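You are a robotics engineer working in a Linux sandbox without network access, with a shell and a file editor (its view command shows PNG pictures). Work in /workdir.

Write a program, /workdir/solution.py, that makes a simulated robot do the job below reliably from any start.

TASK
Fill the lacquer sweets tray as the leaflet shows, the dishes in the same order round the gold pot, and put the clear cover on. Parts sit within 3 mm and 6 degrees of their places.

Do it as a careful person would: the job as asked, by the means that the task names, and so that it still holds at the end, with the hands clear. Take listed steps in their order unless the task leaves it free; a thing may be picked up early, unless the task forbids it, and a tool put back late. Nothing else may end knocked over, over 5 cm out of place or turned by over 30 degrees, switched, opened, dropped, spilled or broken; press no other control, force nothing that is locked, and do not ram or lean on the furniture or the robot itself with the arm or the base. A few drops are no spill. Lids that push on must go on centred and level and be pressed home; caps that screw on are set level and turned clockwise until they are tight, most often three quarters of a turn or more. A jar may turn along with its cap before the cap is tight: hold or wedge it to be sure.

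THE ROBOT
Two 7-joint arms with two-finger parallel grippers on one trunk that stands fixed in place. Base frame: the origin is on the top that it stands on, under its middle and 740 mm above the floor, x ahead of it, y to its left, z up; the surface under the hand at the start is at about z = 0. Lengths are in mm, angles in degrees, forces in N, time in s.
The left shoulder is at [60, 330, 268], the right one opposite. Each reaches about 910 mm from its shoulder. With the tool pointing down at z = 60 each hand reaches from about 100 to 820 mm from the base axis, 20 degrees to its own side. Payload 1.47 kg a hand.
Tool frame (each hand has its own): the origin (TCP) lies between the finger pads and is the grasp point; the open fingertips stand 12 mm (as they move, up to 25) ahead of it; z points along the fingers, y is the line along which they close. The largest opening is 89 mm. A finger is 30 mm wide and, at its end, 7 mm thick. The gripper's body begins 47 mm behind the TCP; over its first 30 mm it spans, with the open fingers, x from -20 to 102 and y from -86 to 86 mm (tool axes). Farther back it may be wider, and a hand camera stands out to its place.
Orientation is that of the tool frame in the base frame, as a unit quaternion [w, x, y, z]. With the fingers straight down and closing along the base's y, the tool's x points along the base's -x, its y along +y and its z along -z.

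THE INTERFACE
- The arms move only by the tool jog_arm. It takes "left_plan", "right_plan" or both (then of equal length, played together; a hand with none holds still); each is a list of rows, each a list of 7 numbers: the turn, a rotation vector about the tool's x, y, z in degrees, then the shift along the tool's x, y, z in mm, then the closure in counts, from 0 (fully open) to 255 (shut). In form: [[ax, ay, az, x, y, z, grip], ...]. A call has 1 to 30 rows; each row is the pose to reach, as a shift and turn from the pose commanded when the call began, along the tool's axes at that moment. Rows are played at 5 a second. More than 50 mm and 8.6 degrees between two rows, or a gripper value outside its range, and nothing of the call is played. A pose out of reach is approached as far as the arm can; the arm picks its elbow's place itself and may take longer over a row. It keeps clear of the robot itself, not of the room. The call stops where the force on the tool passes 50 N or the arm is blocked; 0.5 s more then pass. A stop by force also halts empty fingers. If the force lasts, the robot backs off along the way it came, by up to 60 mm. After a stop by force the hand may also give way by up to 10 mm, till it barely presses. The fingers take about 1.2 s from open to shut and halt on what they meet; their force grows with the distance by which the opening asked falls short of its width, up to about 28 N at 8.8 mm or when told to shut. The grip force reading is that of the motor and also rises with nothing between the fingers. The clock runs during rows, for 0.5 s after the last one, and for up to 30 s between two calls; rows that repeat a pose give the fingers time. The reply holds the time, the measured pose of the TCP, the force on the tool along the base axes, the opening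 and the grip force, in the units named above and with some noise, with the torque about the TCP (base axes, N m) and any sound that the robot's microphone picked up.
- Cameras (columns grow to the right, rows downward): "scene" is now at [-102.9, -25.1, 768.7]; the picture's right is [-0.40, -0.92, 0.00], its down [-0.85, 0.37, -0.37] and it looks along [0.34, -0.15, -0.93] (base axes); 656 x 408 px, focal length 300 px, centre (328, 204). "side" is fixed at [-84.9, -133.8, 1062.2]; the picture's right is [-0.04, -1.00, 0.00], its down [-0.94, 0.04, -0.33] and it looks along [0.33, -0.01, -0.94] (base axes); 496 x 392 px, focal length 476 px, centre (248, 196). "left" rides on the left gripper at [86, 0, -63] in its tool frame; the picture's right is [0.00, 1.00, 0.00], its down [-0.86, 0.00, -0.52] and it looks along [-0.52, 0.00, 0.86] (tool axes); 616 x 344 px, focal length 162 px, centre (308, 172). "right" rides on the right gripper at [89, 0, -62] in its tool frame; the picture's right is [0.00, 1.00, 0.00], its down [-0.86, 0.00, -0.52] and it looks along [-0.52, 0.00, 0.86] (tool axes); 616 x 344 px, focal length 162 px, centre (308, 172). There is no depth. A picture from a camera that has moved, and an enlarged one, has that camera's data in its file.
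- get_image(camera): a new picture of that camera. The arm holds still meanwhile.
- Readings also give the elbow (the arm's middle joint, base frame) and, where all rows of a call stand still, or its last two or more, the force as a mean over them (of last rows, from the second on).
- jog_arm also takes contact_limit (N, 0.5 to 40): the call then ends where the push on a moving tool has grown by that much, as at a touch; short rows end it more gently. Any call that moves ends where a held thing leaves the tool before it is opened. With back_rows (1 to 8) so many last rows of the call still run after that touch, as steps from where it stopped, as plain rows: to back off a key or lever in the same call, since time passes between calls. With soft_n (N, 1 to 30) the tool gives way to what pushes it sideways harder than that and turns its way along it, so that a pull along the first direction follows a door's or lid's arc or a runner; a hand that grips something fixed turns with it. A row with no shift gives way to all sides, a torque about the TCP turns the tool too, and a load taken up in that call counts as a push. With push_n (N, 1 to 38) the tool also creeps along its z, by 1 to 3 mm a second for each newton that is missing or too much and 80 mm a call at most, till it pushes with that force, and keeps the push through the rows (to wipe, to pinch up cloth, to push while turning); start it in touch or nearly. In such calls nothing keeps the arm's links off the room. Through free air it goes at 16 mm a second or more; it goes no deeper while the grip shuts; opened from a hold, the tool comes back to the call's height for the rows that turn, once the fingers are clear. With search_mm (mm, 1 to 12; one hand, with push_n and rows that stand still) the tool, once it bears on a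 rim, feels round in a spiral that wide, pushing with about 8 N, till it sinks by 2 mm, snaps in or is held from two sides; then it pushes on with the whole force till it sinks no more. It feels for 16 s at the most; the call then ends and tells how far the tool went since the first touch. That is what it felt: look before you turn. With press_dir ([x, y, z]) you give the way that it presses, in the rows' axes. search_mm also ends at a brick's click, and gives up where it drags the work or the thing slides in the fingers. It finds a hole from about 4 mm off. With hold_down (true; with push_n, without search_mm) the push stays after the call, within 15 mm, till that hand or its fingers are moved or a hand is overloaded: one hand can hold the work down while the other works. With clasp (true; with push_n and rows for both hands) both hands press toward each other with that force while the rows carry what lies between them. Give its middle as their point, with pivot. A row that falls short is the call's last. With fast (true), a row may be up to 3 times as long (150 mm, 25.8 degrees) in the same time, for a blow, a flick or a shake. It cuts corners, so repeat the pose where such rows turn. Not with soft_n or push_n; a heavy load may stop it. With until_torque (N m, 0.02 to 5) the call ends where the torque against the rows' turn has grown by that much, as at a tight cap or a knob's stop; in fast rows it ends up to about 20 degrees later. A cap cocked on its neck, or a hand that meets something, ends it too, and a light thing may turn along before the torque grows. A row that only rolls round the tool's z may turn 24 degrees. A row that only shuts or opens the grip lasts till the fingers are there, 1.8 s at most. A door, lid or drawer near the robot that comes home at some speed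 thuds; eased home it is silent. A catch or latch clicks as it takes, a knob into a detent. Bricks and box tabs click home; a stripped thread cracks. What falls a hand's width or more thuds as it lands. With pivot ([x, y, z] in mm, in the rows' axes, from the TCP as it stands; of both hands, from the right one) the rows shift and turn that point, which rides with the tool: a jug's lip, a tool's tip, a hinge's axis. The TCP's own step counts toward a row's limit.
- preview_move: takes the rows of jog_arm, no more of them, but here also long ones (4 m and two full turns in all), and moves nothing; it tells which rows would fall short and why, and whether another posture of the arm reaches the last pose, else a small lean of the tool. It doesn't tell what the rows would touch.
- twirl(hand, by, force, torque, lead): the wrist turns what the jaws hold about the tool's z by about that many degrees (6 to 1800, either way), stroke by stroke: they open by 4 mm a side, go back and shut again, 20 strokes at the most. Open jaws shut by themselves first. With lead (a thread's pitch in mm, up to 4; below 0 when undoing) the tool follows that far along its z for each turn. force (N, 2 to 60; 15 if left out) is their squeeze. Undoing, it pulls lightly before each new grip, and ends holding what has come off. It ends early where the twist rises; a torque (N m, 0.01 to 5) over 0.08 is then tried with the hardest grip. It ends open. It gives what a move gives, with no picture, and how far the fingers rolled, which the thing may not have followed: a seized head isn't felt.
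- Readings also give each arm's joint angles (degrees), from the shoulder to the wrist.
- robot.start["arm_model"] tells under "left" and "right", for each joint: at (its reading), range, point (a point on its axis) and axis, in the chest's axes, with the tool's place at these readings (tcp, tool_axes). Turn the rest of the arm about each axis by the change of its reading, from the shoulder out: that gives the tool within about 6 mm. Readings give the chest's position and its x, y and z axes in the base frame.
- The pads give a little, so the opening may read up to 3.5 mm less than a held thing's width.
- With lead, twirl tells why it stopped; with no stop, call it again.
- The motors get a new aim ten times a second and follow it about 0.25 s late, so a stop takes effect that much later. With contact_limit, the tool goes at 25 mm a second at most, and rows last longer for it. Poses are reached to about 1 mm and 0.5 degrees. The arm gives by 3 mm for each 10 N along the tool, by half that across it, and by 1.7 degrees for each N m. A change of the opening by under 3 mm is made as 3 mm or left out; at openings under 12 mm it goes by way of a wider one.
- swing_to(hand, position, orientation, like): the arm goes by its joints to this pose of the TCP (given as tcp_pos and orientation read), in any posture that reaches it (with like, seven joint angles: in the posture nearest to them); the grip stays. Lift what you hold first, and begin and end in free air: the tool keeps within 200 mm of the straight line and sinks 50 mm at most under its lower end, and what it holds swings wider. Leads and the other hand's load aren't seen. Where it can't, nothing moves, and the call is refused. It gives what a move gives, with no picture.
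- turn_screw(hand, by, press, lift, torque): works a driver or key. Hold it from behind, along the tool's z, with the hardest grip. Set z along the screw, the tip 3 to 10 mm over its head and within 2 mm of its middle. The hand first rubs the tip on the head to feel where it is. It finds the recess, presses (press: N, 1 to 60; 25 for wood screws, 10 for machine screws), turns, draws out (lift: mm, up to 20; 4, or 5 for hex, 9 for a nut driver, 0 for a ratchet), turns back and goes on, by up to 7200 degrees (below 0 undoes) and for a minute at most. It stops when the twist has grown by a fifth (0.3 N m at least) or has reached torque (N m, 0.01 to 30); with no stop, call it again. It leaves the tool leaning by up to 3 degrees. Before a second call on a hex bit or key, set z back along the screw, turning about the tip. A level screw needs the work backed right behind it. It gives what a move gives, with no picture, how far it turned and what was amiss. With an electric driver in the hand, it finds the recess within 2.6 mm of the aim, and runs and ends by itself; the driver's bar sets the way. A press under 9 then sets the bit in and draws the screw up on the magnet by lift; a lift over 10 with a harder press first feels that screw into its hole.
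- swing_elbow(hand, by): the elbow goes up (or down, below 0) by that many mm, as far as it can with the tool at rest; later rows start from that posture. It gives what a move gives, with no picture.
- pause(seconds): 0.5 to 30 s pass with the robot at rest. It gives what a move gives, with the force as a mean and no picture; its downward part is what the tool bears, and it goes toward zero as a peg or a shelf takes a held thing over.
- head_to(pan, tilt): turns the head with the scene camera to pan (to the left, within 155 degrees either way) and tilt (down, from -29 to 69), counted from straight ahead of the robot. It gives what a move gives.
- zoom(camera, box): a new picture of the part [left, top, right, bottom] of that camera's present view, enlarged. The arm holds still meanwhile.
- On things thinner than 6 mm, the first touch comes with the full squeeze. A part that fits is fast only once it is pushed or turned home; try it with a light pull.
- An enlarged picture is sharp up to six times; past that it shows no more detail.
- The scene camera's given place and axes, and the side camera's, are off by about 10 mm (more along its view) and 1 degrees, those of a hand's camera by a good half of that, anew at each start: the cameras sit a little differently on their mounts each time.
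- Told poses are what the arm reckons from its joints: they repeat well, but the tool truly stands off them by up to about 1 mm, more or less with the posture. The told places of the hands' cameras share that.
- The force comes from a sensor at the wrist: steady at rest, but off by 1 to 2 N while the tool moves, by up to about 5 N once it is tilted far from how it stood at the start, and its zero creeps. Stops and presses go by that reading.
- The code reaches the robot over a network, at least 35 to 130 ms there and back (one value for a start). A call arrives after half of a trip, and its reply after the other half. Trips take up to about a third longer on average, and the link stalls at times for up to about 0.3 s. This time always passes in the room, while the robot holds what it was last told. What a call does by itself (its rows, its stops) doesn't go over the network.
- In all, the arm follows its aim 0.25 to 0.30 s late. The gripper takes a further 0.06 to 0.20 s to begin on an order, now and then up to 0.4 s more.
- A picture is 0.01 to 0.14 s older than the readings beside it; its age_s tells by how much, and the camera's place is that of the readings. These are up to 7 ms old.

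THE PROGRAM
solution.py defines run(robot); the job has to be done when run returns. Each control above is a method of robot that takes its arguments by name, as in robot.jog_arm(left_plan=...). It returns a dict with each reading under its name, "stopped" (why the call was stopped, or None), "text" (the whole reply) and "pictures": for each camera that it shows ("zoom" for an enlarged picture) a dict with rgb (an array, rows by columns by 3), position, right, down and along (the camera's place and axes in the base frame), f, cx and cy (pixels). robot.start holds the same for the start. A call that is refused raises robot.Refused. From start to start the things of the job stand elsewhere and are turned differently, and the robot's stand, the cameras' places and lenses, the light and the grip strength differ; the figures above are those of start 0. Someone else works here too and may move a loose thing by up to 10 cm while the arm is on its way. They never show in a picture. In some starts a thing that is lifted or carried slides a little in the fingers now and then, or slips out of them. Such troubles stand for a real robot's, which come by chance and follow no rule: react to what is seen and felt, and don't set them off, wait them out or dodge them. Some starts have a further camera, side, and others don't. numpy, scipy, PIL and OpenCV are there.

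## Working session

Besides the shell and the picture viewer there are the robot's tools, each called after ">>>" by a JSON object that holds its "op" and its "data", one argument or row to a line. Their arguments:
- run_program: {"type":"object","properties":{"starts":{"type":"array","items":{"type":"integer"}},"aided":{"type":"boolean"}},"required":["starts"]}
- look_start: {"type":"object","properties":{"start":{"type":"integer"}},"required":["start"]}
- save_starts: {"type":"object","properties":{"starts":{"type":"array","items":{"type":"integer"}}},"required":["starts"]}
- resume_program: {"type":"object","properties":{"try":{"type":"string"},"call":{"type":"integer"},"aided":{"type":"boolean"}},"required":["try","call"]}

Start 0 reads:
time_s: 0.0
left_tcp_pos: [376.4, 108.2, 325.4]
left_orientation: [0.0, 0.0, 1.0, 0.0]
left_wrist_force: [0.0, 0.0, 0.0]
left_wrist_torque: [0.0, 0.0, 0.0]
left_grip_width: 88.7
left_grip_force: 0.1
left_joint angles: [44.5, -18.2, -7.9, 119.2, -2.5, 78.8, -142.6]
left_elbow: [34.9, 365.0, 563.0]
right_tcp_pos: [430.7, -244.3, 337.6]
right_orientation: [-0.001, 0.001, 1.0, 0.001]
right_wrist_force: [0.0, 0.0, 0.0]
right_wrist_torque: [0.0, 0.0, 0.0]
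right_grip_width: 88.7
right_grip_force: 0.1
right_joint angles: [91.1, -43.0, -53.6, 115.7, -33.2, 92.7, -135.3]
right_elbow: [106.0, -506.1, 504.1]
chest position: [-0.0, 0.0, 268.1]
chest axes: [[1.0, 0.0004, 0.0], [-0.0004, 1.0, 0.0], [0.0, 0.0, 1.0]]
head pan, tilt: [-23.6, 68.2]
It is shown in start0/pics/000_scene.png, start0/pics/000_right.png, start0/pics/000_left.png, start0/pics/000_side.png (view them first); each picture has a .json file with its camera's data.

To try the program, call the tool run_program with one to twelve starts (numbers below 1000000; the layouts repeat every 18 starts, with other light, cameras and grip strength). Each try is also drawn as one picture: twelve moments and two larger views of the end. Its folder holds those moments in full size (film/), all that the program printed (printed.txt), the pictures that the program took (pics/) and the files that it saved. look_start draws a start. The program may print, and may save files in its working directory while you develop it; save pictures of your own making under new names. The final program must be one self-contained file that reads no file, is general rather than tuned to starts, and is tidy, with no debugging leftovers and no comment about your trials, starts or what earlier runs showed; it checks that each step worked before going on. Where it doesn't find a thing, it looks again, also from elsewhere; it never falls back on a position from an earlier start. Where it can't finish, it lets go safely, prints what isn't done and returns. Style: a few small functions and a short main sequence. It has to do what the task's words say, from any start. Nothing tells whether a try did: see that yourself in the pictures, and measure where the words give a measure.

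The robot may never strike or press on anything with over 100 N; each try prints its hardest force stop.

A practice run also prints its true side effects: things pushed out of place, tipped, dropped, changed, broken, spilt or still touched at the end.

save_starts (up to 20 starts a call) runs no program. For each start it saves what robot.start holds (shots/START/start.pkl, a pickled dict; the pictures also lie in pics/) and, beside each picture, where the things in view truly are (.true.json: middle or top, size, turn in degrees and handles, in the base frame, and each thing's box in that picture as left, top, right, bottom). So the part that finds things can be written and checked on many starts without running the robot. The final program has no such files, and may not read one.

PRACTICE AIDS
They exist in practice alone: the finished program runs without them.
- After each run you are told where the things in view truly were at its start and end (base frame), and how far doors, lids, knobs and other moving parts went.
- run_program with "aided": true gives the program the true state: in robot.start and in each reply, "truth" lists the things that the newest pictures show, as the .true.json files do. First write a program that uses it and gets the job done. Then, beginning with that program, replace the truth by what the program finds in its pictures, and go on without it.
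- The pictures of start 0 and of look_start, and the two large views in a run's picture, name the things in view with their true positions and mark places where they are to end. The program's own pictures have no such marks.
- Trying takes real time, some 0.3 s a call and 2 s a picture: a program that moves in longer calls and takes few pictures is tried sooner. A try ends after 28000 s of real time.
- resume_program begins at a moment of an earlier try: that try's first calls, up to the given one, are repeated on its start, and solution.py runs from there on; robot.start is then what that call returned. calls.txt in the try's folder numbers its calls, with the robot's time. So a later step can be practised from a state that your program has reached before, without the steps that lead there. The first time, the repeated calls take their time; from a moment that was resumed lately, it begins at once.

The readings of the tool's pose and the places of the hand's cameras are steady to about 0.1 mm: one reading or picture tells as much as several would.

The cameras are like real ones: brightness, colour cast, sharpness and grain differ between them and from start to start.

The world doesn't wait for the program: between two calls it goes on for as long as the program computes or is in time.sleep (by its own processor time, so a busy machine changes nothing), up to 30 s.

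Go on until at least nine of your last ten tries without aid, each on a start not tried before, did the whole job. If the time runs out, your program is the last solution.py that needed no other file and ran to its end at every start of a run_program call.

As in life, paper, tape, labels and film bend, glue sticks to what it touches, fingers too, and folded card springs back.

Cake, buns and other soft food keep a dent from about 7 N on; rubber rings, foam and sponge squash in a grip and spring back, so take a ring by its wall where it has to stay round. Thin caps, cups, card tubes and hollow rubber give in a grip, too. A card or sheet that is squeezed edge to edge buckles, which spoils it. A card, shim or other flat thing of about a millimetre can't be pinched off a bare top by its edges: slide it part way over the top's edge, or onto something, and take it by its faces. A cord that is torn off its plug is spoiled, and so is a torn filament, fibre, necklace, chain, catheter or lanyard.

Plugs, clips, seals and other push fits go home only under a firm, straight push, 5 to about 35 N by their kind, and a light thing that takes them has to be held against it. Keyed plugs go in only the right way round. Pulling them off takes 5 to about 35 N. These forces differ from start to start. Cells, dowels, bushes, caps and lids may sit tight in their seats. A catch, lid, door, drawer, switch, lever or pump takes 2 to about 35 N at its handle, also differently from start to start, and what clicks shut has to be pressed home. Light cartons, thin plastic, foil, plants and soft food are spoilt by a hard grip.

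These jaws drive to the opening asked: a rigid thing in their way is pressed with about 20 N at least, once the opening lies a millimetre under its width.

```bash
cd /workdir; ls -laR . | head -50; for f in start0/pics/*.json; do echo $f; cat $f; echo; done; nproc; free -g; python3 -c "import cv2, scipy, numpy; print(cv2.__version__, scipy.__version__, numpy.__version__)"
```

```text
.:
total 16
drwxr-xr-x  4 agent agent 4096 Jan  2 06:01 .
drwxr-xr-x 22 root  root  4096 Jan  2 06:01 ..
drwxr-xr-x  2 agent agent 4096 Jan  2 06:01 pics
drwxr-xr-x  3 agent agent 4096 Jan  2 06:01 start0

./pics:
total 8
drwxr-xr-x 2 agent agent 4096 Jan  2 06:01 .
drwxr-xr-x 4 agent agent 4096 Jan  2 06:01 ..

./start0:
total 12
drwxr-xr-x 3 agent agent 4096 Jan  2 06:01 .
drwxr-xr-x 4 agent agent 4096 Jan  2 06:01 ..
drwxr-xr-x 2 agent agent 4096 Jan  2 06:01 pics

./start0/pics:
total 1304
drwxr-xr-x 2 agent agent   4096 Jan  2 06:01 .
drwxr-xr-x 3 agent agent   4096 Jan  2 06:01 ..
-rw-r--r-- 1 agent agent    190 Jan  1  1970 000_left.json
-rw-r--r-- 1 agent agent 358531 Jan  1  1970 000_left.png
-rw-r--r-- 1 agent agent    189 Jan  1  1970 000_right.json
-rw-r--r-- 1 agent agent 321157 Jan  1  1970 000_right.png
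-rw-r--r-- 1 agent agent    196 Jan  1  1970 000_scene.json
-rw-r--r-- 1 agent agent 351823 Jan  1  1970 000_scene.png
-rw-r--r-- 1 agent agent    198 Jan  1  1970 000_side.json
-rw-r--r-- 1 agent agent 272617 Jan  1  1970 000_side.png
start0/pics/000_left.json
{"position": [289.6, 108.8, 388.8], "right": [-0.0001, 1.0, 0.0003], "down": [0.8562, -0.0, 0.5167], "along": [0.5167, 0.0003, -0.8562], "f": 162.2, "cx": 308.0, "cy": 172.0, "age_s": 0.046}
start0/pics/000_right.json
{"position": [343.4, -244.8, 399.4], "right": [0.0015, 1.0, 0.002], "down": [0.857, -0.0024, 0.5153], "along": [0.5153, 0.001, -0.857], "f": 162.2, "cx": 308.0, "cy": 172.0, "age_s": 0.047}
start0/pics/000_scene.json
{"position": [-102.9, -25.1, 768.7], "right": [-0.4007, -0.9162, 0.0], "down": [-0.8506, 0.372, -0.3715], "along": [0.3404, -0.1489, -0.9284], "f": 299.7, "cx": 328.0, "cy": 204.0, "age_s": 0.048}
start0/pics/000_side.json
{"position": [-84.9, -133.8, 1062.2], "right": [-0.0389, -0.9992, 0.0], "down": [-0.9434, 0.0367, -0.3297], "along": [0.3295, -0.0128, -0.9441], "f": 475.5, "cx": 248.0, "cy": 196.0, "age_s": 0.099}
2
               total        used        free      shared  buff/cache   available
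Mem:               3           0           3           0           0           3
Swap:              0           0           0
4.12.0 1.16.1 2.3.5
```

View /workdir/start0/pics/000_scene.png

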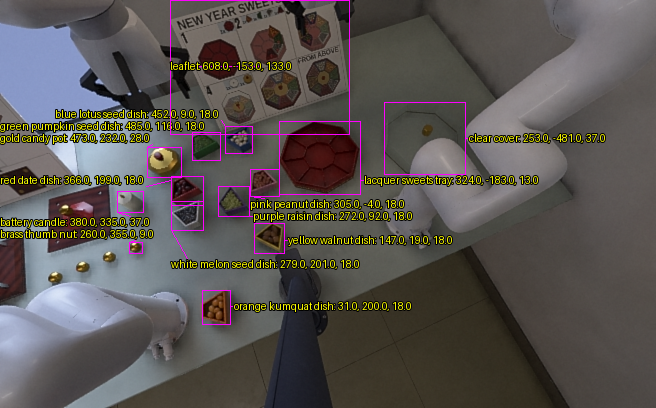

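View /workdir/start0/pics/000_right.png

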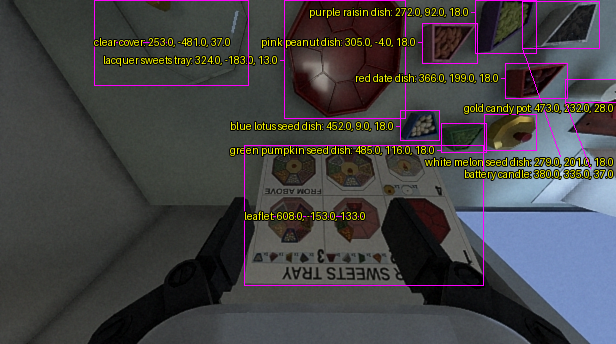

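View /workdir/start0/pics/000_left.png

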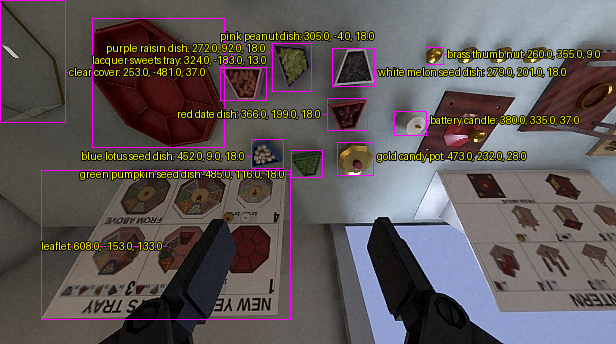

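View /workdir/start0/pics/000_side.png

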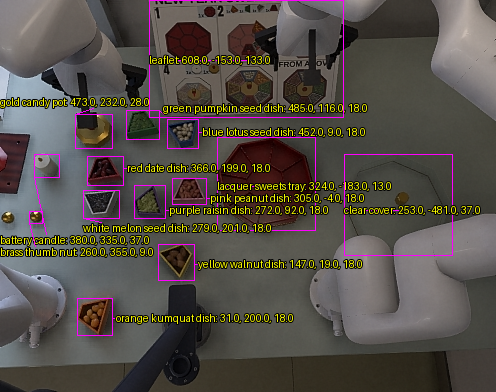

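>>> {"op": "save_starts", "data": {
  "starts": [0,1,2,3,4,5,6,7,8,9,10,11,12,13,14,15,16,17]
}}

```text
shots/0: start.pkl, pics/000_scene.true.json, pics/000_right.true.json, pics/000_left.true.json, pics/000_side.true.json
shots/1: start.pkl, pics/000_scene.true.json, pics/000_right.true.json, pics/000_left.true.json, pics/000_side.true.json
shots/2: start.pkl, pics/000_scene.true.json, pics/000_right.true.json, pics/000_left.true.json, pics/000_side.true.json
shots/3: start.pkl, pics/000_scene.true.json, pics/000_right.true.json, pics/000_left.true.json, pics/000_side.true.json
shots/4: start.pkl, pics/000_scene.true.json, pics/000_right.true.json, pics/000_left.true.json, pics/000_side.true.json
shots/5: start.pkl, pics/000_scene.true.json, pics/000_right.true.json, pics/000_left.true.json, pics/000_side.true.json
shots/6: start.pkl, pics/000_scene.true.json, pics/000_right.true.json, pics/000_left.true.json, pics/000_side.true.json
shots/7: start.pkl, pics/000_scene.true.json, pics/000_right.true.json, pics/000_left.true.json, pics/000_side.true.json
shots/8: start.pkl, pics/000_scene.true.json, pics/000_right.true.json, pics/000_left.true.json, pics/000_side.true.json
shots/9: start.pkl, pics/000_scene.true.json, pics/000_right.true.json, pics/000_left.true.json, pics/000_side.true.json
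shots/10: start.pkl, pics/000_scene.true.json, pics/000_right.true.json, pics/000_left.true.json, pics/000_side.true.json
shots/11: start.pkl, pics/000_scene.true.json, pics/000_right.true.json, pics/000_left.true.json, pics/000_side.true.json
shots/12: start.pkl, pics/000_scene.true.json, pics/000_right.true.json, pics/000_left.true.json, pics/000_side.true.json
shots/13: start.pkl, pics/000_scene.true.json, pics/000_right.true.json, pics/000_left.true.json, pics/000_side.true.json
shots/14: start.pkl, pics/000_scene.true.json, pics/000_right.true.json, pics/000_left.true.json, pics/000_side.true.json
shots/15: start.pkl, pics/000_scene.true.json, pics/000_right.true.json, pics/000_left.true.json, pics/000_side.true.json
shots/16: start.pkl, pics/000_scene.true.json, pics/000_right.true.json, pics/000_left.true.json, pics/000_side.true.json
shots/17: start.pkl, pics/000_scene.true.json, pics/000_right.true.json, pics/000_left.true.json, pics/000_side.true.json
```

```bash
cd /workdir; ls shots/0 shots/0/pics; cat shots/0/pics/000_scene.true.json; echo; python3 -c "
import pickle
d=pickle.load(open('shots/0/start.pkl','rb'))
for k,v in d.items():
    if k=='pictures':
        for c,p in v.items(): print(c,{a:(b.shape if a=='rgb' else b) for a,b in p.items()})
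    else: print(repr(k),v)
"
```

```text
shots/0:
pics
start.pkl

shots/0/pics:
000_left.json
000_left.png
000_left.true.json
000_right.json
000_right.png
000_right.true.json
000_scene.json
000_scene.png
000_scene.true.json
000_side.json
000_side.png
000_side.true.json
{"time_s": 0.0, "things": [{"name": "lacquer sweets tray", "centre": [324.0, -183.0, 13.0], "size": [218.0, 218.0, 26.0], "yaw": -81.0, "tilt": 0, "foot_top_z": [0.0, 26.0], "box": [279, 121, 360, 194]}, {"name": "red date dish", "centre": [366.0, 199.0, 18.0], "size": [54.0, 76.0, 36.0], "yaw": -172.0, "tilt": 0, "foot_top_z": [0.0, 36.0], "box": [171, 176, 203, 205]}, {"name": "white melon seed dish", "centre": [279.0, 201.0, 18.0], "size": [54.0, 76.0, 36.0], "yaw": 4.0, "tilt": 0, "foot_top_z": [0.0, 36.0], "box": [171, 201, 203, 230]}, {"name": "green pumpkin seed dish", "centre": [485.0, 116.0, 18.0], "size": [54.0, 76.0, 36.0], "yaw": -169.0, "tilt": 0, "foot_top_z": [0.0, 36.0], "box": [192, 132, 220, 160]}, {"name": "orange kumquat dish", "centre": [31.0, 200.0, 18.0], "size": [54.0, 76.0, 36.0], "yaw": -103.0, "tilt": 0, "foot_top_z": [0.0, 36.0], "box": [202, 290, 230, 324]}, {"name": "blue lotus seed dish", "centre": [452.0, 9.0, 18.0], "size": [54.0, 76.0, 36.0], "yaw": 11.0, "tilt": 0, "foot_top_z": [0.0, 36.0], "box": [225, 126, 252, 153]}, {"name": "pink peanut dish", "centre": [305.0, -4.0, 18.0], "size": [54.0, 76.0, 36.0], "yaw": 179.0, "tilt": 0, "foot_top_z": [0.0, 36.0], "box": [250, 169, 279, 196]}, {"name": "yellow walnut dish", "centre": [147.0, 19.0, 18.0], "size": [54.0, 76.0, 36.0], "yaw": 130.0, "tilt": 0, "foot_top_z": [0.0, 36.0], "box": [254, 223, 284, 253]}, {"name": "purple raisin dish", "centre": [272.0, 92.0, 18.0], "size": [54.0, 76.0, 36.0], "yaw": -72.0, "tilt": 0, "foot_top_z":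 [0.0, 36.0], "box": [218, 186, 249, 216]}, {"name": "gold candy pot", "centre": [473.0, 232.0, 28.0], "size": [80.0, 80.0, 55.0], "yaw": -4.0, "tilt": 0, "foot_top_z": [0.0, 55.0], "box": [147, 147, 181, 177]}, {"name": "clear cover", "centre": [253.0, -481.0, 37.0], "size": [216.0, 216.0, 74.0], "yaw": 17.0, "tilt": 0, "foot_top_z": [0.0, 74.0], "box": [384, 102, 465, 174]}, {"name": "leaflet", "centre": [608.0, -153.0, 133.0], "size": [420.0, 193.0, 265.0], "yaw": -90.0, "tilt": 0, "foot_top_z": [0.0, 265.0], "box": [170, 0, 349, 134]}, {"name": "battery candle", "centre": [380.0, 335.0, 37.0], "size": [38.0, 38.0, 73.0], "yaw": 90.0, "tilt": 0, "foot_top_z": [0.0, 73.0], "box": [117, 191, 143, 212]}, {"name": "brass thumb nut", "centre": [260.0, 355.0, 9.0], "size": [25.0, 25.0, 18.0], "yaw": 90.0, "tilt": 0, "foot_top_z": [0.0, 19.0], "box": [129, 242, 142, 253]}]}
'stopped' None
'text' time_s: 0.0
left_tcp_pos: [376.4, 108.2, 325.4]
left_orientation: [0.0, 0.0, 1.0, 0.0]
left_wrist_force: [0.0, 0.0, 0.0]
left_wrist_torque: [0.0, 0.0, 0.0]
left_grip_width: 88.7
left_grip_force: 0.1
left_joint angles: [44.5, -18.2, -7.9, 119.2, -2.5, 78.8, -142.6]
left_elbow: [34.9, 365.0, 563.0]
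right_tcp_pos: [430.7, -244.3, 337.6]
right_orientation: [-0.001, 0.001, 1.0, 0.001]
right_wrist_force: [0.0, 0.0, 0.0]
right_wrist_torque: [0.0, 0.0, 0.0]
right_grip_width: 88.7
right_grip_force: 0.1
right_joint angles: [91.1, -43.0, -53.6, 115.7, -33.2, 92.7, -135.3]
right_elbow: [106.0, -506.1, 504.1]
chest position: [-0.0, 0.0, 268.1]
chest axes: [[1.0, 0.0004, 0.0], [-0.0004, 1.0, 0.0], [0.0, 0.0, 1.0]]
head pan, tilt: [-23.6, 68.2]
'time_s' 0.0
'left_tcp_pos' [376.4, 108.2, 325.4]
'left_orientation' [0.0, 0.0, 1.0, 0.0]
'left_wrist_force' [0.0, 0.0, 0.0]
'left_wrist_torque' [0.0, 0.0, 0.0]
'left_grip_width' 88.7
'left_grip_force' 0.1
'left_joint angles' [44.5, -18.2, -7.9, 119.2, -2.5, 78.8, -142.6]
'left_elbow' [34.9, 365.0, 563.0]
'right_tcp_pos' [430.7, -244.3, 337.6]
'right_orientation' [-0.001, 0.001, 1.0, 0.001]
'right_wrist_force' [0.0, 0.0, 0.0]
'right_wrist_torque' [0.0, 0.0, 0.0]
'right_grip_width' 88.7
'right_grip_force' 0.1
'right_joint angles' [91.1, -43.0, -53.6, 115.7, -33.2, 92.7, -135.3]
'right_elbow' [106.0, -506.1, 504.1]
'chest position' [-0.0, 0.0, 268.1]
'chest axes' [[1.0, 0.0004, 0.0], [-0.0004, 1.0, 0.0], [0.0, 0.0, 1.0]]
'head pan, tilt' [-23.6, 68.2]
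scene {'position': array([-102.9,  -25.1,  768.7]), 'right': array([-0.4007, -0.9162,  0.    ]), 'down': array([-0.8506,  0.372 , -0.3715]), 'along': array([ 0.3404, -0.1489, -0.9284]), 'f': 299.7, 'cx': 328.0, 'cy': 204.0, 'age_s': 0.048, 'rgb': (408, 656, 3)}
right {'position': array([ 343.4, -244.8,  399.4]), 'right': array([0.0015, 1.    , 0.002 ]), 'down': array([ 0.857 , -0.0024,  0.5153]), 'along': array([ 0.5153,  0.001 , -0.857 ]), 'f': 162.2, 'cx': 308.0, 'cy': 172.0, 'age_s': 0.047, 'rgb': (344, 616, 3)}
left {'position': array([289.6, 108.8, 388.8]), 'right': array([-1.e-04,  1.e+00,  3.e-04]), 'down': array([ 0.8562, -0.    ,  0.5167]), 'along': array([ 5.167e-01,  3.000e-04, -8.562e-01]), 'f': 162.2, 'cx': 308.0, 'cy': 172.0, 'age_s': 0.046, 'rgb': (344, 616, 3)}
side {'position': array([ -84.9, -133.8, 1062.2]), 'right': array([-0.0389, -0.9992,  0.    ]), 'down': array([-0.9434,  0.0367, -0.3297]), 'along': array([ 0.3295, -0.0128, -0.9441]), 'f': 475.5, 'cx': 248.0, 'cy': 196.0, 'age_s': 0.099, 'rgb': (392, 496, 3)}
'arm_model' {'left': {'at': [44.47, -18.19, -7.94, 119.2, -2.52, 78.81, -142.58], 'range': [[-175.0, 175.0], [-116.0, 118.0], [-175.0, 175.0], [-3.0, 181.0], [-175.0, 175.0], [-95.0, 178.0], [-175.0, 175.0]], 'point': [[60.0, 330.0, 0.0], [60.0, 330.0, 0.0], [-5.3, 394.1, 278.4], [35.1, 364.6, 294.6], [316.0, 154.1, 304.3], [316.0, 154.1, 304.3], [376.4, 107.9, 207.3]], 'axis': [[0.0, 0.0, -1.0], [0.7005, 0.7136, 0.0], [0.2227, -0.2187, -0.95], [0.6001, 0.7988, -0.0431], [-0.7793, 0.5959, 0.1936], [0.6075, 0.7944, 0.0001], [-0.0004, 0.0002, 1.0]], 'slides': [False, False, False, False, False, False, False], 'tcp': [376.4, 107.9, 57.5], 'tool_axes': [[-1.0, -0.0003, -0.0004], [-0.0003, 1.0, -0.0002], [0.0004, -0.0002, -1.0]]}, 'right': {'at':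 [91.13, -42.99, -53.56, 115.74, -33.21, 92.7, -135.3], 'range': [[-175.0, 175.0], [-116.0, 118.0], [-175.0, 175.0], [-3.0, 181.0], [-175.0, 175.0], [-95.0, 178.0], [-175.0, 175.0]], 'point': [[60.0, -330.0, 0.0], [60.0, -330.0, 0.0], [63.9, -529.8, 214.3], [105.7, -506.1, 235.6], [377.0, -298.3, 316.4], [377.0, -298.3, 316.4], [430.9, -244.8, 219.4]], 'axis': [[0.0, 0.0, 1.0], [-0.9998, -0.0197, 0.0], [0.0134, -0.6818, 0.7314], [-0.6054, 0.5767, 0.5486], [0.711, 0.7016, 0.0471], [-0.7024, 0.7117, 0.0018], [-0.0013, 0.0013, -1.0]], 'slides': [False, False, False, False, False, False, False], 'tcp': [430.7, -244.6, 69.6], 'tool_axes': [[-1.0, 0.0014, 0.0013], [0.0014, 1.0, 0.0013], [-0.0013, 0.0013, -1.0]]}}
```

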